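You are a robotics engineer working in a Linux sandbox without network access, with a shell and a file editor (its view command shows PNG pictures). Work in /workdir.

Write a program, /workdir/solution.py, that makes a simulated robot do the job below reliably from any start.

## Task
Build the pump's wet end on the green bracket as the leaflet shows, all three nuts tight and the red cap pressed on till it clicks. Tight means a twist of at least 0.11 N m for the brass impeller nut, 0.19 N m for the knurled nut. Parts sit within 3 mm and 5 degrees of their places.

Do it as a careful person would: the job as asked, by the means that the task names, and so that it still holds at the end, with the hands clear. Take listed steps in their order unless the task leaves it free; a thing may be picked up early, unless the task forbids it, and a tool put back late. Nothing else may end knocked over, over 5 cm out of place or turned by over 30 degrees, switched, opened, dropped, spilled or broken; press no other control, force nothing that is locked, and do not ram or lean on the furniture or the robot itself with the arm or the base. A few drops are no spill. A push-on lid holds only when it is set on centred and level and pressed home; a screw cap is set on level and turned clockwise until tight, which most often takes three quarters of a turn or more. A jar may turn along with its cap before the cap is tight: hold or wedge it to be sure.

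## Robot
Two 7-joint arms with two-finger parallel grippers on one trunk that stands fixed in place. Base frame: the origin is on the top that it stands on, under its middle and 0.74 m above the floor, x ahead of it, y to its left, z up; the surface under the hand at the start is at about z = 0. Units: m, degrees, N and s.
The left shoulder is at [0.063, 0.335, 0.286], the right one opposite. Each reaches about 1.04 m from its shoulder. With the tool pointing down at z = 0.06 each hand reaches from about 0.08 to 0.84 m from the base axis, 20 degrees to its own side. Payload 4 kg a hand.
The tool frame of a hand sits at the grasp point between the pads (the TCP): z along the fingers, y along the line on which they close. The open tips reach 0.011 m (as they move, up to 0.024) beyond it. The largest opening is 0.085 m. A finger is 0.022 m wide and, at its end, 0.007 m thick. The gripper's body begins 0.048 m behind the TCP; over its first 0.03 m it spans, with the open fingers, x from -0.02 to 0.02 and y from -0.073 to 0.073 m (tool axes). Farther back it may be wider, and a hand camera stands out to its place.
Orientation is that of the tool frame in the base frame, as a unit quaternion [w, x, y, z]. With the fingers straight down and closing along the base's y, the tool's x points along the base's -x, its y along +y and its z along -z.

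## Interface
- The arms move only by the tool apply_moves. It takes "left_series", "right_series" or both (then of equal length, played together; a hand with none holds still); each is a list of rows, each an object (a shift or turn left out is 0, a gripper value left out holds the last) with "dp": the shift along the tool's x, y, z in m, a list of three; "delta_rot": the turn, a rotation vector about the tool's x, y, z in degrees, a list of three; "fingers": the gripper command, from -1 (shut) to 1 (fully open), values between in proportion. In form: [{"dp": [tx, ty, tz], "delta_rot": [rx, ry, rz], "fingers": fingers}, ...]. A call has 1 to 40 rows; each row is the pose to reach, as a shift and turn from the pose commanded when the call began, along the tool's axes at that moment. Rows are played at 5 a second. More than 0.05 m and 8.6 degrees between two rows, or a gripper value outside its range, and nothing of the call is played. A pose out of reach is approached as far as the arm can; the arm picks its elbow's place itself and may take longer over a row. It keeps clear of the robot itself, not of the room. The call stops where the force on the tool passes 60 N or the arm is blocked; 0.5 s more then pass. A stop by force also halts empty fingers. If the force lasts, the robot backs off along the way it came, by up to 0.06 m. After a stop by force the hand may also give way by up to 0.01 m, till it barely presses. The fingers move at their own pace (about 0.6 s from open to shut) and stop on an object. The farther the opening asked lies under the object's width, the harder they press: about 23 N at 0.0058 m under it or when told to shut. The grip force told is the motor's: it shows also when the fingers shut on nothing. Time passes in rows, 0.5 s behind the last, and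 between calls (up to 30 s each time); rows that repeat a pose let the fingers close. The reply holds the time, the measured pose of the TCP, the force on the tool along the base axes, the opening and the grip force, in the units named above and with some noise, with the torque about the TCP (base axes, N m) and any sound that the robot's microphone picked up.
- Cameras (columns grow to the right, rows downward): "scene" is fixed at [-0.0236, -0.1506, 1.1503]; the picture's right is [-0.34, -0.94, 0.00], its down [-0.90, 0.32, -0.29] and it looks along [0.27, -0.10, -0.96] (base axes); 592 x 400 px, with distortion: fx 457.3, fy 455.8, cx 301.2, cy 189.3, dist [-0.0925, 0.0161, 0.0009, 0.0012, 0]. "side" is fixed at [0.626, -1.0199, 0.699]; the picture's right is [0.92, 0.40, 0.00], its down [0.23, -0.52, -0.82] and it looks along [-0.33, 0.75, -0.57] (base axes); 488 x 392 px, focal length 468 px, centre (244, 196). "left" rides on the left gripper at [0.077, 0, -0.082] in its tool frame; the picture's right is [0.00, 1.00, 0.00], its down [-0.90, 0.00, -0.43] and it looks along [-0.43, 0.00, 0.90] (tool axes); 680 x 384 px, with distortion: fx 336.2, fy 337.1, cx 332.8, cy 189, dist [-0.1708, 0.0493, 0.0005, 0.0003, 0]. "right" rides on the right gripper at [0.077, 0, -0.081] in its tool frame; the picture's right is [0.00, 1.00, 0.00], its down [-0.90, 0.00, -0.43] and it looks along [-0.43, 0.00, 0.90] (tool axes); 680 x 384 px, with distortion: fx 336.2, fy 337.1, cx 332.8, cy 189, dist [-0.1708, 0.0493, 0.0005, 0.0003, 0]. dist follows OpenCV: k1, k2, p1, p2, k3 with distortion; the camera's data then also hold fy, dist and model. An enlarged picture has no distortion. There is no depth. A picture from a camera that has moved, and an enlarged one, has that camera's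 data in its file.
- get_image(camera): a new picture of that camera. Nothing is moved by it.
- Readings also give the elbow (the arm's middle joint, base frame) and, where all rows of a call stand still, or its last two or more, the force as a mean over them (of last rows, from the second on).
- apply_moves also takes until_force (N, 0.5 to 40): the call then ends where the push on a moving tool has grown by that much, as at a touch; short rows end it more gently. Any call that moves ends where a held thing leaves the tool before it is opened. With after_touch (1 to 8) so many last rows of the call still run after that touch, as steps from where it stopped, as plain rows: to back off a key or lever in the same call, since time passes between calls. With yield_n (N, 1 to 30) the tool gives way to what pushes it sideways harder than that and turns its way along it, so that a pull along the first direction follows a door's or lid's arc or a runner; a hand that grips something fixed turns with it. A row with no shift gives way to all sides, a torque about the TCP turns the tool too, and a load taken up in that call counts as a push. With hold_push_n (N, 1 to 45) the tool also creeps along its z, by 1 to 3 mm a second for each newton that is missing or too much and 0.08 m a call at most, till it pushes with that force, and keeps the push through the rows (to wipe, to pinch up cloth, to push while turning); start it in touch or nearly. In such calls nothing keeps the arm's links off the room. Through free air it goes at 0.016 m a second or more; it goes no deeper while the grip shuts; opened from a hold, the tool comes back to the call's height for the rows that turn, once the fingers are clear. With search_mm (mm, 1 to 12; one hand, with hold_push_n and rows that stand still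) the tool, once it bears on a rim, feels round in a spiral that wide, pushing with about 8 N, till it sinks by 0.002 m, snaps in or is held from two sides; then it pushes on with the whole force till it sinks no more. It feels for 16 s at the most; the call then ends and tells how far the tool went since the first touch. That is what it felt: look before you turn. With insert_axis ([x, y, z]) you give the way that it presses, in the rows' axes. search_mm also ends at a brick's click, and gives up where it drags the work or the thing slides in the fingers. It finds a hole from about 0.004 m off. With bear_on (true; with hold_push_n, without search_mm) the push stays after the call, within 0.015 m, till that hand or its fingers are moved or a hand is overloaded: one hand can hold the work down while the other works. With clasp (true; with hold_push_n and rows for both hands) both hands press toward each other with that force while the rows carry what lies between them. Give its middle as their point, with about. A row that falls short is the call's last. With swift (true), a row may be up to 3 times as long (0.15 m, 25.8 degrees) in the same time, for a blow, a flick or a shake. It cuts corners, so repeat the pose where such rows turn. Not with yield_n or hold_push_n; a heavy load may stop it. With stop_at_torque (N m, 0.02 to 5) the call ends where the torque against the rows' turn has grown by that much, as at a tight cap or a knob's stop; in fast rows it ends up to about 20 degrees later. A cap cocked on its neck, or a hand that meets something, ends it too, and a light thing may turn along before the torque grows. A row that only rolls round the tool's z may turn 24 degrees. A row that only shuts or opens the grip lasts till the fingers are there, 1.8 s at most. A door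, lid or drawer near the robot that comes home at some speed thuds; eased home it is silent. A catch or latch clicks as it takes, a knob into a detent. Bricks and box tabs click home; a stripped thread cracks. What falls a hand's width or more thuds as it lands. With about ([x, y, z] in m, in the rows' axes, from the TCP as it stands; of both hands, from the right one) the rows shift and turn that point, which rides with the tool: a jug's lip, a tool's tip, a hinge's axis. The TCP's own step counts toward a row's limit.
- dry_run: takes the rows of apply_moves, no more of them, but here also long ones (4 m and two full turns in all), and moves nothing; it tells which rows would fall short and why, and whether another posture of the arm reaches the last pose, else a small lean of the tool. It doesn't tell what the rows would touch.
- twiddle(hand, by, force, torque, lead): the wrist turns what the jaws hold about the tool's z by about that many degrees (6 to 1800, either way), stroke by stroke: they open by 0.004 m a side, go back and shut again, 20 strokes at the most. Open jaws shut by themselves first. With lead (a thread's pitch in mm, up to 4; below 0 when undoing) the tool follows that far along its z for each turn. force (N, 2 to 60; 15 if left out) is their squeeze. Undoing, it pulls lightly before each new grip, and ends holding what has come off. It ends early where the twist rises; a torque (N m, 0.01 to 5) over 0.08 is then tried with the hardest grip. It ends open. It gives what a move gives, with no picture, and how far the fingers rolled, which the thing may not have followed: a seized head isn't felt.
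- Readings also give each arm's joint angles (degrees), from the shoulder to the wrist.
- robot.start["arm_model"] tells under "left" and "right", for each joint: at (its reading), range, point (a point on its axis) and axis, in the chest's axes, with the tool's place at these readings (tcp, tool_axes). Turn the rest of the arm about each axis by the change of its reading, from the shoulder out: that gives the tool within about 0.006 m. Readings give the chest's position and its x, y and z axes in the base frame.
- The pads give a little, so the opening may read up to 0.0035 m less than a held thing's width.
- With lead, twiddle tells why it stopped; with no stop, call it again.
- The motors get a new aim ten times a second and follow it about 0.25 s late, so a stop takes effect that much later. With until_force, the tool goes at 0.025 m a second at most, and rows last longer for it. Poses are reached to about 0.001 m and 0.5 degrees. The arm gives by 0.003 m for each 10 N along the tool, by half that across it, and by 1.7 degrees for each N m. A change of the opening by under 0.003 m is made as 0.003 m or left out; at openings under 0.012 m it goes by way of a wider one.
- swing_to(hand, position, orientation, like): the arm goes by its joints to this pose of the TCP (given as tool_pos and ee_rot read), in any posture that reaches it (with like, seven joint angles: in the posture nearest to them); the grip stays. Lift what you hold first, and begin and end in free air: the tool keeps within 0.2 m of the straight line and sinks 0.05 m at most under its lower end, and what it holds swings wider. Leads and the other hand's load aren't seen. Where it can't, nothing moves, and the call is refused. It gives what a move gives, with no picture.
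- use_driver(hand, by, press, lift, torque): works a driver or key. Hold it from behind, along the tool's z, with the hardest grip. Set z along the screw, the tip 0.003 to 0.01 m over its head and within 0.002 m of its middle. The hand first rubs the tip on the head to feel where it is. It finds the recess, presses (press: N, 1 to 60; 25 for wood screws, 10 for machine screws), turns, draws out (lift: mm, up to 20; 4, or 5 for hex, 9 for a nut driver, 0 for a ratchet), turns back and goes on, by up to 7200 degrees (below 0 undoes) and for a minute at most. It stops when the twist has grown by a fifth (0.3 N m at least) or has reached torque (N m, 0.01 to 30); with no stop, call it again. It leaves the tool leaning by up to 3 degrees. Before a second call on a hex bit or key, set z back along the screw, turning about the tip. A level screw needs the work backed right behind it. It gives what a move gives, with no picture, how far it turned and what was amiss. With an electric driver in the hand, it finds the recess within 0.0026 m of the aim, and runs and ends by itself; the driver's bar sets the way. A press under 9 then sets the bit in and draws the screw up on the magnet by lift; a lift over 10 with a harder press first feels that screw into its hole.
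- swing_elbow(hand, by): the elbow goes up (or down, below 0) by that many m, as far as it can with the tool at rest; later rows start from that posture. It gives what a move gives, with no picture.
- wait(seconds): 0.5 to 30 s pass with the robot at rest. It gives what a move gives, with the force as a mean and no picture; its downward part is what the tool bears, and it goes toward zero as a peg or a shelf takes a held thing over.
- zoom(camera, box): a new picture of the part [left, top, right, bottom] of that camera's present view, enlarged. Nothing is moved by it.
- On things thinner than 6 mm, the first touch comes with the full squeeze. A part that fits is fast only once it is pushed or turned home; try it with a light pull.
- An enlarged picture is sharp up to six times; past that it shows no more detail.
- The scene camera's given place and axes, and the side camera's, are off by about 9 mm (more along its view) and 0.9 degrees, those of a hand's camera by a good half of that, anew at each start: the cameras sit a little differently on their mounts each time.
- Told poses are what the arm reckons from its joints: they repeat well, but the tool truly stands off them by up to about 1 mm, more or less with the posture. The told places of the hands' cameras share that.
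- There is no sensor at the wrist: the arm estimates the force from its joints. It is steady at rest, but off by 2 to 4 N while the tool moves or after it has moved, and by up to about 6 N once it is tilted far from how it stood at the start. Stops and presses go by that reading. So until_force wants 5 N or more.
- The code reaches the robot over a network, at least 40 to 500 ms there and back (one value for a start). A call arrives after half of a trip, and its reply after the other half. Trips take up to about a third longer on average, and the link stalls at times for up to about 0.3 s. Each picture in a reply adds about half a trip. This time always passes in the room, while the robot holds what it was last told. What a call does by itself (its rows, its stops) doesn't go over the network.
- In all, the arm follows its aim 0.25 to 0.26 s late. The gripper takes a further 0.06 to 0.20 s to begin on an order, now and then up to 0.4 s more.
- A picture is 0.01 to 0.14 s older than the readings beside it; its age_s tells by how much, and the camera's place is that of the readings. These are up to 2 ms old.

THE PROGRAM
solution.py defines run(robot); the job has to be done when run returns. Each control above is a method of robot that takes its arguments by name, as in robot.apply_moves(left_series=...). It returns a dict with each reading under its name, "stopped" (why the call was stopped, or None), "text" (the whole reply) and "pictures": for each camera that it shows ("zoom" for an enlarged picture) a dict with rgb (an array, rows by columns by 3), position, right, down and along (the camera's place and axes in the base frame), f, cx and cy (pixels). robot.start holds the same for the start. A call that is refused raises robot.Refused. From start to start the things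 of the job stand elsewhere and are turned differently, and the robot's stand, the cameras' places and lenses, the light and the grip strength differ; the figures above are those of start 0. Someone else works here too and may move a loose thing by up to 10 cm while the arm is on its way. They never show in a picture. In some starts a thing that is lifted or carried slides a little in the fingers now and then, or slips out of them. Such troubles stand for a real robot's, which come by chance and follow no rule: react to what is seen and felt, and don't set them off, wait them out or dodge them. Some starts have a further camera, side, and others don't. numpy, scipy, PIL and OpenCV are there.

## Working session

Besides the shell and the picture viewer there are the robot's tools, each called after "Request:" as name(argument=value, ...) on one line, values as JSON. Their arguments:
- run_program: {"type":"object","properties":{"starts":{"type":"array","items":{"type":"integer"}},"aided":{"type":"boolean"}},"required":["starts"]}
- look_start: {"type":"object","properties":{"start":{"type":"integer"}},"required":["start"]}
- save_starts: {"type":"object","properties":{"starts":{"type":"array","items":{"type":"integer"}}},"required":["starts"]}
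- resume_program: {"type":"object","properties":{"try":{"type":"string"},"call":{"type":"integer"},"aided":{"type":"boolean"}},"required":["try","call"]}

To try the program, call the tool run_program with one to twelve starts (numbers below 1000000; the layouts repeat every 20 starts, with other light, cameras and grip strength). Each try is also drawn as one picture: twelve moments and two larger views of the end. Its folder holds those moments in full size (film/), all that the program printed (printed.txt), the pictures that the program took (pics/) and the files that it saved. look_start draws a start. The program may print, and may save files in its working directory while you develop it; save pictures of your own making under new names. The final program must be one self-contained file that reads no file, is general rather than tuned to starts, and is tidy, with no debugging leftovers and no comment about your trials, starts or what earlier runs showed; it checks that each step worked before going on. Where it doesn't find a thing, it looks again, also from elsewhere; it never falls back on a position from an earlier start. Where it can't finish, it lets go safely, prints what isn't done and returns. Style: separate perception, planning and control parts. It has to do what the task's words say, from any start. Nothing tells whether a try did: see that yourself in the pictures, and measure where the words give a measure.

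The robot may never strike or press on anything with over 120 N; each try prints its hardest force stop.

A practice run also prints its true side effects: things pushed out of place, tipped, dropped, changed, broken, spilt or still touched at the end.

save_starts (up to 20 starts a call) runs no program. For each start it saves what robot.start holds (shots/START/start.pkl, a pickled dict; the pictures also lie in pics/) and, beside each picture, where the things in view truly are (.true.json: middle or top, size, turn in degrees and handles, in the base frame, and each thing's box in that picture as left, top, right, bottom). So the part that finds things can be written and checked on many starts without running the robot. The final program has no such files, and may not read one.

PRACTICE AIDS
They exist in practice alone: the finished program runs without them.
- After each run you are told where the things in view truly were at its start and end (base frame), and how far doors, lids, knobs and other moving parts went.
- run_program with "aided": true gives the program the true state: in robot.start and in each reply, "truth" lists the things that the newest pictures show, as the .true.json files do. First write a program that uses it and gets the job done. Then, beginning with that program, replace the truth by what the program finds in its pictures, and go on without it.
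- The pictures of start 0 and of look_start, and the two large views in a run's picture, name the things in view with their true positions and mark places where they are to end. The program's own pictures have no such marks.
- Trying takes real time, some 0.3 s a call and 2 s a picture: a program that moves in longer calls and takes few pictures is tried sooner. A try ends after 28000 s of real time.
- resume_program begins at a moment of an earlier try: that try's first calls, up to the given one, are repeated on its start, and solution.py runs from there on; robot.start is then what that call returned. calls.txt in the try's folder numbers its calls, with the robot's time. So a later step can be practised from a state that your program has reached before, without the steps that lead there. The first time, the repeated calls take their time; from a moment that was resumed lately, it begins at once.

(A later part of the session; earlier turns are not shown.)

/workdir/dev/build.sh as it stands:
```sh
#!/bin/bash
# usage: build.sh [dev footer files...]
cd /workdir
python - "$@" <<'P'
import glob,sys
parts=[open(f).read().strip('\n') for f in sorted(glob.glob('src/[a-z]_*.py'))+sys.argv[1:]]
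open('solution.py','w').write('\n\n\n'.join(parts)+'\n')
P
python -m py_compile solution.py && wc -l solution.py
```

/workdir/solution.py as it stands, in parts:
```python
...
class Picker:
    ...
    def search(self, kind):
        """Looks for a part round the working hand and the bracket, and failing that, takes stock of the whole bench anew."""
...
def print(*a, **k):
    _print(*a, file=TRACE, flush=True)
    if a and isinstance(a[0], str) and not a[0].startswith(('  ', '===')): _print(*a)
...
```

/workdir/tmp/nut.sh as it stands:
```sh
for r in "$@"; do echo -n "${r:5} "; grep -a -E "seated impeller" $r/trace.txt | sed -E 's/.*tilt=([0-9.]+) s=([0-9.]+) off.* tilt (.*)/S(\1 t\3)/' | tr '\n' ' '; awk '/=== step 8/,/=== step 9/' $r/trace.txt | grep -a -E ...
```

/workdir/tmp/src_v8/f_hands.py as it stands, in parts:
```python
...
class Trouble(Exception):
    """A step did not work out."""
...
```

```bash
cd /workdir && sed -n 116,257p src/g_crew.py
```

```text
    def seek_bracket(self):
        """Returns the bracket's pose and the views that were taken. Till it is found, the hands only draw back and turn."""
        for turn_by in (0, 0, 45, -45, 90, -90, None):
            views = self.wide_views()
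            bracket = find_bracket(views[-2:]) or find_bracket(
                [self.fixed_view(camera, box) for camera, lens in self.fixed_cameras.items() for box in tile_boxes(lens.size)])
            if bracket:
                return bracket, views
            for hand in self.hands if turn_by is not None else ():
                now = hand.arm.polar(hand.aim)
                drawn_back = np.r_[min(now[0], 0.3), now[1], HOME_HEIGHT, now[3:]]
                turned = np.r_[drawn_back[:3], 180 + turn_by, 0] if now[0] < 0.31 else drawn_back
                hand.follow(sweep(hand.arm, [now, drawn_back, turned]), rest=3)
        raise Trouble("the bracket is nowhere to be seen")

    def place_leaflet(self, views, near):
        leaflet, _ = fit_leaflet(views, near, 0.15, np.arange(-9, 10, 3))
        self.room.leaflet, _ = fit_leaflet(views, leaflet, 0.02, np.arange(-3, 4))

    def bracket_shape(self, bracket):
        return BRACKET.shape.among([(thing.kind.shape, bracket.inverse() @ thing.pose) for thing in self.room.built])

    def calibrate(self, hand):
        """Looks at the bracket from several sides, to learn how the hand's camera sits and where the bracket is."""
        if hand.bracket:
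            return
        near, sightings, span = self.room.bracket, [], 0.04
        hand.opening = WIDEST
        for yaw, lean in ROUND_THE_BRACKET:
            if not self.crew.turn_eye(hand, near.out([0, 0, 0.06]), yaw, lean, 0.29):
                continue
            view = hand.look(near.out(box_points((-0.07 - span, -0.05 - span, 0), (0.07 + span, 0.05 + span, SHAFT_TOP))))
            seen = fit_bracket_closely(view, self.bracket_shape(near), near, span)
            if seen.score > 0.45:
                sightings.append((view.camera, view.camera.inverse() @ seen.pose))
                near, span = Pose.upright(seen.pose.p * [1, 1, 0], seen.pose.yaw), 0.02
            answers = [solve_mount(chosen, near) for chosen in combinations(sightings, 4)]
            mount_error, bracket, miss = min(answers, key=lambda answer: answer[2], default=(None, None, np.inf))
            if miss < 0.5 * MM:
                first = not any(other.bracket for other in self.hands)
                hand.mount_error, hand.bracket, self.room.bracket = mount_error, bracket, bracket
                if first:
                    self.check_leaflet(hand)
                return
        raise Trouble(f"the {hand.side} camera's views of the bracket do not agree")

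    def check_leaflet(self, hand):
        """Looks at the leaflet with a camera that is known to be true."""
        leaflet = self.room.leaflet
        yaw = (leaflet.yaw + 90 - heading(leaflet.p - hand.arm.shoulder)) % 360
        if self.crew.turn_eye(hand, leaflet.out([0, -0.07, 0.04]), np.clip(yaw, 110, 250), 0, 0.45):
            self.place_leaflet([hand.look()], leaflet)

    def mask(self, view):
        """Marks what hides the bench in a view. While a fallen part is missing, the top of the plate counts as bench."""
        profile = (LEAFLET_FOOT * 1.06, -LEAFLET_FOOT, LEAFLET_FOOT + LEAFLET_RISE * [1, 1, 1.03])
        corners = [point + [sign * 0.51 * LEAFLET_SIZE[0], 0, 0] for sign in (1, -1) for point in profile]
        view.cover(self.room.leaflet.out(np.vstack([np.linspace(a, b, 12) for a, b in product(corners, corners)])))
        for box in PLATE_RIMS if self.misses_any(self.room.upset) else [PLATE]:
            view.cover(self.room.bracket.out(box_points(box[0] * [1, 1, 0] - MM, box[1] + MM)))
        view.cover(box_points(*STAND_PLATE, 0.02))
        for thing in [Thing(BRACKET, self.room.bracket)] + self.room.built:
            for drum in thing.kind.drums:
                view.cover(thing.pose.out(drum))
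        for x, y, radius, top in self.room.robot:
            view.cover(np.vstack([ring_points(radius, z, 8) for z in np.linspace(0, top, 12)]) + [x, y, 0])
        return view

    def missing(self, kind):
        """How many parts of a kind are neither built in nor known to be on the bench."""
        return self.room.unbuilt(kind) - len(self.room.known(kind))

    def misses_any(self, kinds):
        return any(self.missing(kind) > 0 for kind in kinds)

    def identify(self, hand, guesses):
        """Takes an enlarged look at a place; returns the part that stands there, or None."""
        largest = max(guesses, key=lambda guess: guess.kind.radius)
        span = 12 * MM if any(guess.kind in self.room.upset for guess in guesses) else 4 * MM
        return recognise(self.mask(hand.look_at(largest, span + 4 * MM)), guesses, span, self.room.possible())

    def scan(self, hand, views):
        """Enters the parts that these views of the hand's camera show."""
        guesses = []
        for top, kind in product([TopView(self.mask(view)) for view in views], filter(self.room.unbuilt, PARTS)):
            guesses += top.candidates(kind, 0.28 if kind.faint else 0.45)
            if kind in self.room.upset and self.missing(kind) > 0:
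                guesses += top.lumps(kind)
        guesses = [replace(guess, pose=self.room.resting_pose(guess.pose, views[0].camera.p)) for guess in guesses]
        guesses.sort(key=lambda guess: -guess.score)
        for sign, known in self.room.cartons.items():
            self.room.cartons[sign] = free_of_cartons(views, self.room.leaflet, sign, known)
        while guesses:
            place = guesses[0].pose.p
            here = [guess for guess in guesses if length(guess.pose.p - place) < 12 * MM]
            guesses = [guess for guess in guesses if guess not in here]
            on_free_bench = self.room.gaps(place[None] + UP * 0.005, self.room.robot)[0] > -0.02
            is_new = all(length(thing.pose.p - place) > min(thing.kind.radius, 0.022) + 0.008 for thing in self.room.known())
            thing = self.identify(hand, here) if on_free_bench and is_new else None
            if thing:
                self.enter(thing)

    def enter(self, thing):
        """Adds a part to the room. If that makes one too many stand upright, the nearest of them has been moved there."""
        distance = lambda other: length(other.pose.p - thing.pose.p)
        self.room.loose = [other for other in self.room.loose if other.is_sure or distance(other) > 0.02]
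        thing.doubted = len(self.room.misses_at(thing)) >= 2
        others = [other for other in self.room.known(thing.kind) if other.kind is thing.kind]
        if thing.is_sure and len(others) >= self.room.unbuilt(thing.kind) > 0:
            self.room.loose.remove(min(others, key=distance))
        self.room.loose.append(thing)

    def survey(self, kinds, around, height, looks):
        """Looks over the bench, outward from a place, until no part of these kinds is missing."""
        cells = self.room.free_cells()
        worth = np.exp(-np.linalg.norm(cells - around * [1, 1, 0], axis=1) / 0.15)
        for _ in range(looks):
            if not self.misses_any(kinds):
                return
            hands = sorted(self.hands, key=lambda hand: hand is not self.crew.active)
            hand, pose = plan_lookout(hands, self.room, cells, worth, height)
            if hand is None:
                return
            self.calibrate(hand)
            hand.opening = WIDEST
            self.crew.engage(hand)
            eye = (pose @ hand.mount).p
            near = np.linalg.norm((cells - eye)[:, :2], axis=1) < eye[2]
            worth[near] *= 0.7
            if self.crew.try_to_go(hand, pose):
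                views = [hand.zoom(box) for box in tile_boxes(hand.lens.size)]
                self.scan(hand, views)
                patches = cells[:, None] + ring_points(0.025, 0.01, 6)
                shown = np.any([view.shows(view.pixels(patches)).all(1) for view in views], axis=0)
                worth[near & shown & self.room.in_sight(eye, cells)] *= 0.02

    def search_round_bracket(self, kind):
        """Looks for a part on and beside the bracket's plate, where it may be hidden from all sides but one."""
        hand, bracket = self.crew.active, self.room.bracket
        for yaw, lean in ROUND_THE_BRACKET[:4]:
            if self.missing(kind) > 0 and self.crew.turn_eye(hand, bracket.p, yaw, lean, 0.35):
                self.scan(hand, [hand.look(bracket.out(box_points(*PLATE * 1.4)))])
```

```bash
cd /workdir && dev/build.sh && python - <<'E'
import ast,re
src=open('solution.py').read(); tree=ast.parse(src)
names=[]
for n in ast.walk(tree):
    if isinstance(n,(ast.FunctionDef,ast.ClassDef)): names.append(n.name)
for n in tree.body:
    if isinstance(n,ast.Assign):
        for t in n.targets:
            names+= [x.id for x in ast.walk(t) if isinstance(x,ast.Name)]
    if isinstance(n,(ast.Import,ast.ImportFrom)): names+=[a.asname or a.name for a in n.names]
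print('unused:',[k for k in set(names) if len(re.findall(r'\b'+k+r'\b',src))<2])
attrs=set(re.findall(r'self\.(\w+)',src)); print('attrs once:',[a for a in attrs if len(re.findall(r'\b'+a+r'\b',src))<2])
for f in ast.walk(tree):
    if isinstance(f,ast.FunctionDef):
        st={x.id for x in ast.walk(f) if isinstance(x,ast.Name) and isinstance(x.ctx,ast.Store)}|{a.arg for a in f.args.args}
        ld={x.id for x in ast.walk(f) if isinstance(x,ast.Name) and isinstance(x.ctx,ast.Load)}
        u=st-ld-{'_','self'}
        if u: print(f.name,u)
L=src.split('\n')
import collections
print(collections.Counter(len(l)//10*10 for l in L if len(l)>=110))
for i,l in enumerate(L,1):
    if len(l)>130: print(i,len(l),l.strip()[:70])
print([l.strip() for l in L if re.search(r'trial|start \d|run showed|debug|TODO',l)])
E
```

```text
2443 solution.py
unused: ['__matmul__']
attrs once: []
nest {'step'}
Counter({110: 97, 120: 65, 130: 17, 140: 1})
279 136 shape, its_mark = (part and TippedShape(part.among([(kind.shape, Pose(
403 132 *tipped(DIFFUSER, (90,), 11, 60, casing_flank(21.9, 24.7).circle(11.7,
404 132 *tipped(DIFFUSER, (180,), 11, 60, Shape().drum(30, 0, 21.9).circle(26,
405 132 *tipped(IMPELLER, (90, 133, 180), 2, 44, Shape().circle(21.9, 0).circl
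409 143 *tipped(KNURLED_NUT, (180,), 10.5, 24.8, Shape().circle(12, 5).circle(
453 131 # The robot's own foot, its flange and its slanting post, as upright c
454 139 ROBOT_STAND = ((0, 0, 0.048, 0.11), (-0.09, 0, 0.04, 0.11), *((0.02 - 
766 131 rows, columns = np.nonzero((scores > least) & (scores >= cv2.dilate(sc
790 134 """The part, standing within span of a pose, as the pictures show it. 
827 132 flank = np.array([direction(heading(eye) + by) * kind.radius + UP * z 
1181 132 return np.min([to_pillars, box_gaps(points, *STAND_PLATE), to_plate, t
1321 132 for hand, radius, azimuth, yaw, lean in product(hands, (0.32, 0.42, 0.
1450 135 for yaw in sorted(range(45, 316, 15), key=lambda yaw: abs(yaw - 180)) 
1844 131 self.fixed_cameras = {name: Lens(picture) for name, picture in crew.li
2043 134 self.room.loose = [other for other in self.room.loose if all(length(ot
2194 131 deep_enough = tool_over(hand.held, seat.at_height(step.entry - MM), ya
[]
```

```bash
cd /workdir && dev/build.sh dev/dbg.py dev/foot.py
```

```text
2588 solution.py
```

Request:
run_program(starts=[200,201,202,203,204,205,206,207])

```text
start 200: the program ran to its end; ended at 1644 s after 647 calls; force stops 0; side effects: none; picture: runs/053_start200/film.png
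truly, at the start (base frame, m): ceramic seal ring middle [0.322, 0.009, 0.005], turned -21.0 degrees; spring seal middle [0.243, -0.159, 0.008], turned 63.0 degrees; steel seal chamber middle [0.12, 0.189, 0.014], turned 18.0 degrees; impeller middle [0.108, -0.118, 0.011], turned -20.0 degrees; impeller middle [0.16, -0.17, 0.011], turned 139.0 degrees; impeller middle [0.19, -0.092, 0.011], turned -131.0 degrees; diffuser ring middle [0.275, -0.426, 0.013], turned 15.0 degrees; diffuser ring middle [0.56, -0.439, 0.013], turned 135.0 degrees; inlet cover middle [0.58, -0.252, 0.027], turned 70.0 degrees; brass impeller nut middle [0.5, -0.164, 0.008], turned 28.0 degrees; knurled nut middle [0.715, -0.413, 0.009], turned -132.0 degrees; knurled nut middle [0.473, -0.293, 0.009], turned 126.0 degrees; red dust cap middle [0.461, -0.03, 0.008], turned 44.0 degrees; leaflet middle [0.586, 0.077, 0.133], turned -46.0 degrees
truly, at the end (base frame, m): ceramic seal ring middle [0.368, -0.127, 0.038], turned 161.0 degrees; spring seal middle [0.368, -0.127, 0.051], turned 49.0 degrees; steel seal chamber middle [0.368, -0.127, 0.048], turned 108.0 degrees; impeller middle [0.368, -0.127, 0.092], turned -46.0 degrees; impeller middle [0.367, -0.127, 0.114], turned 74.0 degrees; impeller middle [0.368, -0.127, 0.07], turned -166.0 degrees; diffuser ring middle [0.368, -0.127, 0.092], turned 48.0 degrees; diffuser ring middle [0.368, -0.127, 0.07], turned 113.0 degrees; inlet cover middle [0.368, -0.127, 0.129], turned 135.0 degrees; brass impeller nut middle [0.368, -0.127, 0.134], turned 82.0 degrees; knurled nut middle [0.331, -0.09, 0.126], turned 150.0 degrees; knurled nut middle [0.405, -0.164, 0.126], turned -98.0 degrees; red dust cap middle [0.368, -0.127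, 0.151], turned 93.0 degrees; leaflet middle [0.586, 0.077, 0.133], turned -46.0 degrees
Trouble with the brass nut: it lies askew in the fingers.
Trouble with the knurled nut: the knurled nut left the fingers.
The wet end is built.
real 901 cpu 65

start 201: the program ran to its end; ended at 1586 s after 662 calls; force stops 0; side effects: none; picture: runs/053_start201/film.png
truly, at the start (base frame, m): ceramic seal ring middle [0.388, 0.13, 0.005], turned 77.0 degrees; spring seal middle [0.299, 0.338, 0.008], turned -164.0 degrees; steel seal chamber middle [0.385, 0.265, 0.014], turned -35.0 degrees; impeller middle [0.206, 0.432, 0.011], turned 46.0 degrees; impeller middle [0.524, 0.42, 0.011], turned -97.0 degrees; impeller middle [0.368, 0.441, 0.011], turned -162.0 degrees; diffuser ring middle [0.227, 0.329, 0.013], turned -168.0 degrees; diffuser ring middle [0.402, 0.035, 0.013], turned -151.0 degrees; inlet cover middle [0.259, -0.124, 0.027], turned 88.0 degrees; brass impeller nut middle [0.103, -0.223, 0.008], turned 164.0 degrees; knurled nut middle [0.079, -0.024, 0.009], turned 140.0 degrees; knurled nut middle [0.308, -0.236, 0.009], turned 106.0 degrees; red dust cap middle [0.405, -0.125, 0.008], turned 60.0 degrees; leaflet middle [0.568, 0.096, 0.133], turned -93.0 degrees; diffuser carton middle [0.59, 0.68, 0.06], turned -86.0 degrees
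truly, at the end (base frame, m): ceramic seal ring middle [0.269, 0.15, 0.038], turned 58.0 degrees; spring seal middle [0.27, 0.15, 0.051], turned -94.0 degrees; steel seal chamber middle [0.27, 0.15, 0.048], turned -6.0 degrees; impeller middle [0.27, 0.15, 0.092], turned -152.0 degrees; impeller middle [0.27, 0.15, 0.114], turned 27.0 degrees; impeller middle [0.27, 0.15, 0.07], turned 28.0 degrees; diffuser ring middle [0.27, 0.15, 0.092], turned 65.0 degrees; diffuser ring middle [0.27, 0.15, 0.07], turned -171.0 degrees; inlet cover middle [0.27, 0.151, 0.129], turned 90.0 degrees; knurled nut middle [0.27, 0.202, 0.126], turned 59.0 degrees; knurled nut middle [0.27, 0.098, 0.126], turned -146.0 degrees; red dust cap middle [0.27, 0.151, 0.151], turned -175.0 degrees; leaflet middle [0.568, 0.096, 0.133], turned -93.0 degrees
Trouble with the diffuser ring: the diffuser ring left the fingers.
Trouble with the diffuser ring: the diffuser ring left the fingers.
The wet end is built.
real 888 cpu 67

start 202: the program ran to its end; ended at 1320 s after 504 calls; force stops 0; side effects: none; picture: runs/053_start202/film.png
truly, at the start (base frame, m): ceramic seal ring middle [0.25, 0.269, 0.005], turned 149.0 degrees; spring seal middle [0.275, 0.184, 0.008], turned -57.0 degrees; steel seal chamber middle [0.163, 0.213, 0.014], turned 46.0 degrees; impeller middle [0.392, 0.12, 0.011], turned -76.0 degrees; impeller middle [0.092, 0.087, 0.011], turned -62.0 degrees; impeller middle [0.235, 0.448, 0.011], turned 100.0 degrees; diffuser ring middle [0.134, -0.138, 0.013], turned -46.0 degrees; diffuser ring middle [0.247, -0.279, 0.013], turned 88.0 degrees; inlet cover middle [0.376, -0.258, 0.027], turned -32.0 degrees; brass impeller nut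 middle [0.191, -0.064, 0.008], turned 176.0 degrees; knurled nut middle [0.343, -0.061, 0.009], turned -71.0 degrees; knurled nut middle [0.369, -0.38, 0.009], turned -41.0 degrees; red dust cap middle [0.252, -0.148, 0.008], turned 70.0 degrees; leaflet middle [0.574, -0.03, 0.133], turned -88.0 degrees
truly, at the end (base frame, m): ceramic seal ring middle [0.27, 0.051, 0.038], turned 167.0 degrees; spring seal middle [0.27, 0.05, 0.051], turned -55.0 degrees; steel seal chamber middle [0.27, 0.05, 0.048], turned 31.0 degrees; impeller middle [0.27, 0.05, 0.07], turned -90.0 degrees; impeller middle [0.27, 0.05, 0.092], turned -91.0 degrees; impeller middle [0.27, 0.05, 0.114], turned -31.0 degrees; diffuser ring middle [0.27, 0.051, 0.07], turned -141.0 degrees; diffuser ring middle [0.27, 0.051, 0.092], turned 84.0 degrees; inlet cover middle [0.27, 0.05, 0.129], turned -91.0 degrees; brass impeller nut middle [0.27, 0.05, 0.134], turned -46.0 degrees; knurled nut middle [0.27, -0.002, 0.126], turned -5.0 degrees; knurled nut middle [0.27, 0.102, 0.126], turned -5.0 degrees; red dust cap middle [0.27, 0.05, 0.151], turned 94.0 degrees; leaflet middle [0.574, -0.03, 0.133], turned -88.0 degrees
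Trouble with the knurled nuts: the cover is not level.
The wet end is built.
real 727 cpu 35

start 203: the program ran to its end; ended at 1485 s after 573 calls; force stops 0; side effects: none; picture: runs/053_start203/film.png
truly, at the start (base frame, m): ceramic seal ring middle [0.455, 0.335, 0.005], turned 121.0 degrees; spring seal middle [0.498, 0.442, 0.008], turned -59.0 degrees; steel seal chamber middle [0.248, 0.34, 0.014], turned 121.0 degrees; impeller middle [0.372, 0.327, 0.011], turned -154.0 degrees; impeller middle [0.182, -0.021, 0.011], turned 35.0 degrees; impeller middle [0.453, 0.204, 0.011], turned 61.0 degrees; diffuser ring middle [0.147, 0.238, 0.013], turned -54.0 degrees; diffuser ring middle [0.31, -0.176, 0.013], turned 176.0 degrees; inlet cover middle [0.217, -0.349, 0.027], turned -174.0 degrees; brass impeller nut middle [0.247, -0.076, 0.008], turned -58.0 degrees; knurled nut middle [0.139, -0.213, 0.009], turned -172.0 degrees; knurled nut middle [0.507, -0.121, 0.009], turned 35.0 degrees; red dust cap middle [0.206, 0.152, 0.008], turned 171.0 degrees; leaflet middle [0.62, 0.151, 0.133], turned -90.0 degrees
truly, at the end (base frame, m): ceramic seal ring middle [0.32, 0.1, 0.038], turned -169.0 degrees; spring seal middle [0.32, 0.1, 0.051], turned -49.0 degrees; steel seal chamber middle [0.32, 0.1, 0.048], turned 133.0 degrees; impeller middle [0.32, 0.1, 0.114], turned 147.0 degrees; impeller middle [0.32, 0.1, 0.07], turned 29.0 degrees; impeller middle [0.32, 0.1, 0.092], turned -32.0 degrees; diffuser ring middle [0.32, 0.101, 0.093], turned 25.0 degrees; diffuser ring middle [0.32, 0.1, 0.071], turned -134.0 degrees; inlet cover middle [0.32, 0.101, 0.129], turned -90.0 degrees; brass impeller nut middle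 [0.32, 0.1, 0.133], turned 43.0 degrees; knurled nut middle [0.32, 0.152, 0.126], turned 9.0 degrees; knurled nut middle [0.32, 0.048, 0.127], turned -161.0 degrees; red dust cap middle [0.32, 0.101, 0.152], turned -174.0 degrees
Trouble with the seal chamber: it is no longer as it was.
The wet end is built.
real 812 cpu 52

start 204: the program ran to its end; ended at 1214 s after 532 calls; force stops 0; side effects: none; picture: runs/053_start204/film.png
truly, at the start (base frame, m): ceramic seal ring middle [0.392, 0.352, 0.005], turned 25.0 degrees; spring seal middle [0.324, 0.45, 0.008], turned 96.0 degrees; steel seal chamber middle [0.451, 0.277, 0.014], turned 22.0 degrees; impeller middle [0.473, 0.083, 0.011], turned -172.0 degrees; impeller middle [0.438, 0.532, 0.011], turned -170.0 degrees; impeller middle [0.199, 0.384, 0.011], turned 50.0 degrees; diffuser ring middle [0.456, -0.203, 0.013], turned 32.0 degrees; diffuser ring middle [0.118, -0.062, 0.013], turned -129.0 degrees; inlet cover middle [0.332, 0.029, 0.027], turned 171.0 degrees; brass impeller nut middle [0.212, 0.057, 0.008], turned 63.0 degrees; knurled nut middle [0.45, 0.167, 0.009], turned 14.0 degrees; knurled nut middle [0.256, -0.195, 0.009], turned -138.0 degrees; red dust cap middle [0.201, 0.297, 0.008], turned -97.0 degrees; leaflet middle [0.624, 0.274, 0.133], turned -89.0 degrees
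truly, at the end (base frame, m): ceramic seal ring middle [0.32, 0.2, 0.038], turned -153.0 degrees; spring seal middle [0.32, 0.2, 0.051], turned -3.0 degrees; steel seal chamber middle [0.321, 0.2, 0.048], turned 109.0 degrees; impeller middle [0.32, 0.2, 0.092], turned -90.0 degrees; impeller middle [0.32, 0.2, 0.07], turned 29.0 degrees; impeller middle [0.32, 0.2, 0.114], turned -31.0 degrees; diffuser ring middle [0.32, 0.2, 0.071], turned 131.0 degrees; diffuser ring middle [0.32, 0.2, 0.093], turned -164.0 degrees; inlet cover middle [0.32, 0.201, 0.129], turned -91.0 degrees; brass impeller nut middle [0.32, 0.2, 0.134], turned 155.0 degrees; knurled nut middle [0.32, 0.252, 0.126], turned 8.0 degrees; knurled nut middle [0.32, 0.148, 0.127], turned 94.0 degrees; red dust cap middle [0.32, 0.201, 0.152], turned -130.0 degrees; leaflet middle [0.624, 0.274, 0.133], turned -89.0 degrees
The wet end is built.
real 710 cpu 39

start 205: the program ran to its end; ended at 1773 s after 743 calls; force stops 0; side effects: none; picture: runs/053_start205/film.png
truly, at the start (base frame, m): ceramic seal ring middle [0.099, 0.09, 0.005], turned 103.0 degrees; spring seal middle [0.094, 0.043, 0.008], turned -107.0 degrees; steel seal chamber middle [0.383, 0.271, 0.014], turned 41.0 degrees; impeller middle [0.104, -0.024, 0.011], turned -173.0 degrees; impeller middle [0.243, 0.145, 0.011], turned -22.0 degrees; impeller middle [0.137, 0.168, 0.011], turned 60.0 degrees; diffuser ring middle [0.374, -0.155, 0.013], turned 19.0 degrees; diffuser ring middle [0.091, -0.442, 0.013], turned -130.0 degrees; inlet cover middle [0.238, -0.328, 0.027], turned -54.0 degrees; brass impeller nut middle [0.31, 0.11, 0.008], turned -50.0 degrees; knurled nut middle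 [0.125, -0.199, 0.009], turned -74.0 degrees; knurled nut middle [0.074, -0.222, 0.009], turned 29.0 degrees; red dust cap middle [0.34, 0.018, 0.008], turned 138.0 degrees; leaflet middle [0.532, -0.03, 0.133], turned -89.0 degrees
truly, at the end (base frame, m): ceramic seal ring middle [0.22, -0.001, 0.038], turned 172.0 degrees; spring seal middle [0.22, 0.0, 0.051], turned -117.0 degrees; steel seal chamber middle [0.22, 0.0, 0.048], turned -4.0 degrees; impeller middle [0.22, 0.0, 0.114], turned 88.0 degrees; impeller middle [0.22, 0.0, 0.07], turned -31.0 degrees; impeller middle [0.22, 0.0, 0.092], turned 89.0 degrees; diffuser ring middle [0.22, 0.0, 0.07], turned -54.0 degrees; diffuser ring middle [0.22, 0.0, 0.092], turned -21.0 degrees; inlet cover middle [0.22, 0.0, 0.129], turned -90.0 degrees; brass impeller nut middle [0.22, 0.0, 0.134], turned 65.0 degrees; knurled nut middle [0.22, -0.052, 0.127], turned 66.0 degrees; knurled nut middle [0.22, 0.052, 0.126], turned 66.0 degrees; red dust cap middle [0.22, 0.0, 0.152], turned 153.0 degrees
Trouble with the ceramic seal ring: it is no longer as it was.
Trouble with the seal chamber: the seal chamber left the fingers.
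Trouble with the diffuser ring: the diffuser ring left the fingers.
Trouble with the knurled nut: the knurled nut left the fingers.
The wet end is built.
real 915 cpu 93

start 206: the program ran to its end; ended at 1315 s after 524 calls; force stops 0; side effects: none; picture: runs/053_start206/film.png
truly, at the start (base frame, m): ceramic seal ring middle [0.27, 0.202, 0.005], turned 166.0 degrees; spring seal middle [0.166, 0.151, 0.008], turned -1.0 degrees; steel seal chamber middle [0.212, 0.093, 0.014], turned -43.0 degrees; impeller middle [0.23, -0.026, 0.011], turned -64.0 degrees; impeller middle [0.052, -0.09, 0.011], turned 121.0 degrees; impeller middle [0.304, 0.007, 0.011], turned 142.0 degrees; diffuser ring middle [0.204, -0.186, 0.013], turned 86.0 degrees; diffuser ring middle [0.469, -0.054, 0.013], turned 78.0 degrees; inlet cover middle [0.692, -0.293, 0.027], turned -19.0 degrees; brass impeller nut middle [0.566, -0.308, 0.008], turned 133.0 degrees; knurled nut middle [0.536, -0.127, 0.009], turned 20.0 degrees; knurled nut middle [0.541, -0.42, 0.009], turned 62.0 degrees; red dust cap middle [0.483, -0.253, 0.008], turned 164.0 degrees; leaflet middle [0.579, 0.084, 0.133], turned -45.0 degrees
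truly, at the end (base frame, m): ceramic seal ring middle [0.368, -0.127, 0.038], turned -155.0 degrees; spring seal middle [0.368, -0.127, 0.051], turned 15.0 degrees; steel seal chamber middle [0.368, -0.127, 0.048], turned 47.0 degrees; impeller middle [0.368, -0.127, 0.07], turned -106.0 degrees; impeller middle [0.368, -0.127, 0.114], turned 134.0 degrees; impeller middle [0.367, -0.127, 0.092], turned 14.0 degrees; diffuser ring middle [0.368, -0.127, 0.092], turned 91.0 degrees; diffuser ring middle [0.368, -0.128, 0.07], turned 43.0 degrees; inlet cover middle [0.368, -0.127, 0.129], turned -45.0 degrees; brass impeller nut middle [0.368, -0.127, 0.134], turned -87.0 degrees; knurled nut middle [0.331, -0.09, 0.126], turned 59.0 degrees; knurled nut middle [0.405, -0.164, 0.127], turned -129.0 degrees; red dust cap middle [0.368, -0.127, 0.152], turned -116.0 degrees; leaflet middle [0.579, 0.084, 0.133], turned -45.0 degrees
The wet end is built.
real 752 cpu 42

start 207: the program ran to its end; ended at 1676 s after 616 calls; force stops 0; side effects: none; picture: runs/053_start207/film.png
truly, at the start (base frame, m): ceramic seal ring middle [0.219, 0.173, 0.005], turned -39.0 degrees; spring seal middle [0.283, 0.228, 0.008], turned -140.0 degrees; steel seal chamber middle [0.173, 0.36, 0.014], turned 2.0 degrees; impeller middle [0.393, 0.288, 0.011], turned -95.0 degrees; impeller middle [0.32, 0.453, 0.011], turned -164.0 degrees; impeller middle [0.458, 0.217, 0.011], turned 151.0 degrees; diffuser ring middle [0.217, -0.032, 0.013], turned -48.0 degrees; diffuser ring middle [0.291, -0.36, 0.013], turned -8.0 degrees; inlet cover middle [0.358, -0.167, 0.027], turned -47.0 degrees; brass impeller nut middle [0.179, 0.119, 0.008],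 turned 91.0 degrees; knurled nut middle [0.131, -0.23, 0.009], turned -5.0 degrees; knurled nut middle [0.374, -0.279, 0.009], turned -49.0 degrees; red dust cap middle [0.449, -0.025, 0.008], turned -162.0 degrees; leaflet middle [0.626, 0.125, 0.133], turned -89.0 degrees
truly, at the end (base frame, m): ceramic seal ring middle [0.32, 0.1, 0.038], turned 11.0 degrees; spring seal middle [0.32, 0.1, 0.051], turned -143.0 degrees; steel seal chamber middle [0.321, 0.1, 0.048], turned 16.0 degrees; impeller middle [0.32, 0.1, 0.07], turned -152.0 degrees; impeller middle [0.32, 0.1, 0.114], turned 87.0 degrees; impeller middle [0.32, 0.1, 0.092], turned 147.0 degrees; diffuser ring middle [0.32, 0.1, 0.071], turned -59.0 degrees; diffuser ring middle [0.32, 0.101, 0.093], turned 147.0 degrees; inlet cover middle [0.32, 0.1, 0.129], turned -91.0 degrees; brass impeller nut middle [0.32, 0.1, 0.133], turned -37.0 degrees; knurled nut middle [0.32, 0.152, 0.126], turned -6.0 degrees; knurled nut middle [0.32, 0.048, 0.127], turned -125.0 degrees; red dust cap middle [0.32, 0.101, 0.152], turned -162.0 degrees
Trouble with the diffuser ring: it is no longer as it was.
Trouble with the brass nut: the brass nut left the fingers.
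Trouble with the knurled nut: the knurled nut left the fingers.
Trouble with the knurled nuts: it turns too hard, or the strokes slip, at about 0.18 N m.
The wet end is built.
real 938 cpu 61
```

```bash
cd /workdir; bash tmp/nut.sh runs/053_*; cat > tmp/knut.sh <<'E'
for r in "$@"; do echo -n "${r:5} "; awk '/=== step 10/,/=== step 12/' $r/trace.txt | grep -a -E "twidd|seated|Trouble|===" | sed -E "s/.*twidd.*'by': ([-0-9]+).*'torque': ([0-9.]+).*q=\[[^]]*\] (\{'stopped': '(.))?.*rolled': ([-0-9]+).*/[\1@\2 \4\5]/; s/.*seated.* off \[[^,]*,[^,]*, ([^]]*)\].*/\1/; s/Trouble.*/TROUBLE/; s/===.*/|/" | tr '\n' ' '; echo; done
E
bash tmp/knut.sh runs/053_*
```

```text
053_start200   seated impeller [368.5, -128.2, 59.7] yaw=-14.6 tilt=0.3 s=0.53 off [0.2, 0.0, 0.4]    seated impeller [368.5, -128.1, 59.7] yaw=-14.8 tilt=0.2 s=0.52 off [0.2, 0.0, 0.3]    seated impeller [368.4, -127.9, 82.3] yaw=-14.9 tilt=0.2 s=0.54 off [0.1, 0.2, 1.0]    seated impeller [368.4, -127.9, 82.3] yaw=-15.0 tilt=0.1 s=0.54 off [0.1, 0.2, 0.9]    seated impeller [368.4, -128.2, 104.9] yaw=-15.1 tilt=1.8 s=0.65 off [0.1, -0.1, 1.5]    seated impeller [368.1, -128.4, 104.8] yaw=-14.9 tilt=1.9 s=0.71 off [-0.2, -0.2, 1.4]    seated impeller [368.5, -128.3, 104.0] yaw=-14.9 tilt=0.4 s=0.71 off [0.2, -0.2, 0.6]    seated impeller [368.5, -128.4, 104.0] yaw=-14.9 tilt=0.4 s=0.71 off [0.2, -0.2, 0.6]  7.0 [900.0] 4.1 [900.0] 0.8 [t172.0] [t2.0] -0.1 
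053_start201   seated impeller [269.8, 150.3, 59.1] yaw=-60.1 tilt=0.2 s=0.56 off [-0.1, 0.1, -0.3]    seated impeller [269.7, 150.3, 59.1] yaw=-60.1 tilt=0.1 s=0.56 off [-0.1, 0.1, -0.3]    seated impeller [269.9, 150.3, 81.6] yaw=-60.4 tilt=0.1 s=0.58 off [0.0, 0.1, 0.3]    seated impeller [269.9, 150.3, 81.6] yaw=-60.2 tilt=0.1 s=0.59 off [0.0, 0.1, 0.2]    seated impeller [269.6, 150.1, 103.5] yaw=-60.9 tilt=0.5 s=0.69 off [-0.2, -0.1, 0.2]    seated impeller [269.5, 150.1, 103.6] yaw=-60.8 tilt=0.5 s=0.68 off [-0.3, -0.1, 0.3]  7.1 [900.0] 4.0 [900.0] 0.7 [t175.0] [t2.0] 0.2 
053_start202   seated impeller [269.0, 49.9, 59.0] yaw=-60.4 tilt=0.3 s=0.53 off [0.1, -0.1, -0.2]    seated impeller [269.1, 49.9, 59.1] yaw=-60.3 tilt=0.3 s=0.53 off [0.1, -0.1, -0.2]    seated impeller [268.8, 50.1, 81.8] yaw=-60.1 tilt=0.1 s=0.52 off [-0.1, 0.1, 0.5]    seated impeller [268.8, 50.1, 81.7] yaw=-60.1 tilt=0.1 s=0.53 off [-0.1, 0.1, 0.5]    seated impeller [268.7, 51.4, 103.9] yaw=-59.9 tilt=0.5 s=0.64 off [0.3, 0.7, 0.9]    seated impeller [268.7, 51.4, 103.9] yaw=-59.7 tilt=0.5 s=0.64 off [0.3, 0.7, 0.9]  8.4 [900.0] 5.6 [900.0] 2.6 [t172.0] [t2.0] 0.9 
053_start203   seated impeller [320.4, 99.8, 59.4] yaw=-60.1 tilt=0.8 s=0.48 off [0.1, -0.2, 0.2]    seated impeller [320.4, 99.8, 59.4] yaw=-60.1 tilt=0.8 s=0.47 off [0.1, -0.2, 0.2]    seated impeller [320.6, 100.0, 82.7] yaw=-60.3 tilt=1.6 s=0.55 off [0.4, 0.1, 1.5]    seated impeller [320.3, 100.0, 81.7] yaw=-60.1 tilt=0.6 s=0.49 off [0.0, 0.0, 0.5]    seated impeller [320.4, 100.1, 81.8] yaw=-59.8 tilt=0.6 s=0.49 off [0.2, 0.1, 0.6]    seated impeller [320.4, 99.6, 81.9] yaw=-59.6 tilt=0.5 s=0.51 off [0.1, -0.4, 0.7]    seated impeller [320.4, 99.6, 82.0] yaw=-59.8 tilt=0.5 s=0.51 off [0.1, -0.4, 0.8]    seated impeller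 [320.5, 99.7, 103.6] yaw=-60.4 tilt=0.5 s=0.68 off [0.1, 0.1, 0.2]    seated impeller [320.5, 99.7, 103.6] yaw=-60.3 tilt=0.5 s=0.68 off [0.1, 0.1, 0.3]  6.8 [900.0] 3.6 [900.0] 0.6 [t172.0] [t2.0] -0.5 
053_start204   seated impeller [320.8, 199.4, 59.5] yaw=-60.2 tilt=0.3 s=0.55 off [-0.1, -0.1, 0.1]    seated impeller [320.9, 199.4, 59.5] yaw=-60.2 tilt=0.3 s=0.56 off [-0.1, -0.1, 0.1]    seated impeller [321.2, 199.8, 81.4] yaw=-60.2 tilt=0.0 s=0.57 off [0.2, 0.3, 0.0]    seated impeller [321.2, 199.8, 81.4] yaw=-60.0 tilt=0.1 s=0.57 off [0.2, 0.3, 0.0]    seated impeller [320.6, 199.6, 104.6] yaw=-60.0 tilt=1.7 s=0.70 off [-0.4, 0.1, 1.3]    seated impeller [320.5, 199.6, 103.7] yaw=-60.9 tilt=0.1 s=0.71 off [-0.5, 0.1, 0.3]    seated impeller [320.5, 199.7, 103.7] yaw=-60.9 tilt=0.1 s=0.71 off [-0.5, 0.1, 0.3]  7.2 [900.0] 4.0 [900.0] 1.2 [t172.0] [t2.0] 0.2 
053_start205   seated impeller [220.6, 0.2, 60.2] yaw=-59.9 tilt=0.5 s=0.54 off [-0.1, 0.3, 1.0]    seated impeller [220.6, 0.2, 60.1] yaw=-59.8 tilt=0.5 s=0.54 off [-0.1, 0.3, 0.9]    seated impeller [220.5, -0.2, 81.6] yaw=-60.2 tilt=0.2 s=0.54 off [-0.2, -0.1, 0.4]    seated impeller [220.5, -0.2, 81.7] yaw=-60.0 tilt=0.2 s=0.54 off [-0.2, -0.1, 0.5]    seated impeller [220.5, -0.2, 103.3] yaw=-59.9 tilt=0.3 s=0.66 off [-0.2, -0.1, 0.1]    seated impeller [220.5, -0.2, 103.4] yaw=-59.9 tilt=0.3 s=0.66 off [-0.2, -0.1, 0.2]  7.8 [900.0] 4.6 [900.0] 1.5 [t167.0] [t2.0] 0.6 
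053_start206   seated impeller [367.8, -127.6, 60.0] yaw=-15.1 tilt=1.2 s=0.60 off [-0.3, -0.4, 0.9]    seated impeller [367.8, -127.6, 59.5] yaw=-15.2 tilt=1.1 s=0.57 off [-0.3, -0.4, 0.3]    seated impeller [368.2, -127.8, 59.6] yaw=-15.3 tilt=0.2 s=0.56 off [0.0, -0.5, 0.5]    seated impeller [368.1, -127.7, 59.6] yaw=-15.1 tilt=0.2 s=0.56 off [0.0, -0.5, 0.4]    seated impeller [368.0, -127.6, 82.8] yaw=-15.1 tilt=1.5 s=0.61 off [-0.2, -0.4, 1.6]    seated impeller [367.7, -127.8, 82.3] yaw=-14.9 tilt=0.3 s=0.57 off [-0.4, -0.6, 1.1]    seated impeller [367.8, -127.8, 82.3] yaw=-14.7 tilt=0.3 s=0.57 off [-0.4, -0.6, 1.1]    seated impeller [368.1, -128.1, 103.6] yaw=-14.8 tilt=0.4 s=0.67 off [0.1, -0.0, 0.2]    seated impeller [368.2, -128.0, 103.5] yaw=-14.8 tilt=0.4 s=0.68 off [0.1, 0.0, 0.2]  7.2 [900.0] 3.8 [900.0] 1.1 [t172.0] [t11.0] 0.3 
053_start207   seated impeller [319.8, 100.4, 59.6] yaw=-59.6 tilt=0.4 s=0.55 off [0.2, 0.4, 0.3]    seated impeller [319.8, 100.4, 59.7] yaw=-59.4 tilt=0.4 s=0.56 off [0.2, 0.4, 0.4]    seated impeller [320.0, 100.2, 81.3] yaw=-59.5 tilt=0.2 s=0.58 off [0.5, 0.1, -0.0]    seated impeller [320.0, 100.2, 81.3] yaw=-59.4 tilt=0.2 s=0.58 off [0.4, 0.2, 0.0]    seated impeller [319.5, 99.5, 103.4] yaw=-60.4 tilt=0.4 s=0.71 off [-0.1, -0.1, 0.0]    seated impeller [319.5, 99.5, 103.4] yaw=-60.4 tilt=0.4 s=0.71 off [-0.1, -0.1, 0.1]  7.3 [900.0] 4.1 [900.0] 1.5 [t195.0] [t2.0] 0.3 
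053_start200 | TROUBLE 6.0 [900@0.22 900] 3.4 [900@0.22 900] 0.9 [105@0.22 105] | 6.2 [900@0.22 900] 3.2 [900@0.22 900] 0.4 0.8 [649@0.22 t247] [60@0.32 t11] 0.6 -1.4 [360@0.22 t116] [60@0.32 t1] 0.7 | 
053_start201 | 5.8 [900@0.22 900] 3.6 [900@0.22 900] 1.0 [135@0.22 136] | 5.5 [900@0.22 900] 2.7 [741@0.22 741] 0.5 [532@0.22 t430] [60@0.32 60] [60@0.22 t2] 0.7 0.6 [583@0.22 t47] [60@0.32 t47] 0.4 | 
053_start202 | 6.9 [900@0.22 900] 4.6 [900@0.22 900] 2.1 [541@0.22 541] | 5.8 [900@0.22 t323] 4.2 [900@0.22 t2] [60@0.32 t11] 4.6 -0.5 [-400@0.95 -400] TROUBLE 4.6 [900@0.22 900] 2.5 [900@0.22 t807] [60@0.32 t8] -0.7 0.8 [655@0.22 t27] [60@0.32 t17] -0.2 | 
053_start203 | 4.7 [900@0.22 900] 2.3 [594@0.22 594] | 4.7 [900@0.22 900] 1.8 [433@0.22 434] 1.4 [846@0.22 t762] [60@0.32 t2] -0.5 -0.1 [360@0.22 t264] [60@0.32 60] [60@0.22 t0] -0.9 | 
053_start204 | 5.1 [900@0.22 900] 2.3 [616@0.22 617] | 5.6 [900@0.22 900] 2.3 [627@0.22 628] 0.7 [603@0.22 t568] [60@0.32 t2] -0.1 0.1 [383@0.22 t281] [60@0.32 60] [60@0.22 t15] 0.5 | 
053_start205 | 5.8 [900@0.22 900] 3.1 [900@0.22 900] 0.7 | TROUBLE 5.6 [900@0.22 900] 2.9 [821@0.22 822] 1.3 [825@0.22 t372] [60@0.32 t21] -0.4 0.3 [472@0.22 t205] [60@0.32 t11] -0.6 | 
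053_start206 | 5.3 [900@0.22 900] 3.5 [900@0.22 900] 0.8 | 5.1 [900@0.22 900] 2.9 [827@0.22 827] 0.4 [516@0.22 t322] [60@0.32 t21] 0.7 -0.4 [360@0.22 t128] [60@0.32 t46] 0.5 | 
053_start207 | 5.4 [900@0.22 900] 2.4 [630@0.22 631] | TROUBLE 5.4 [900@0.22 900] 2.5 [684@0.22 685] 2.4 [900@0.22 t529] [60@0.32 60] [60@0.22 t2] -1.5 0.4 [502@0.22 i183] TROUBLE -1.3 [360@0.22 t172] [60@0.32 60] [60@0.22 t22] -1.1 0.5 [526@0.22 t75] [60@0.32 60] [60@0.22 t17] 0.8 | 
```

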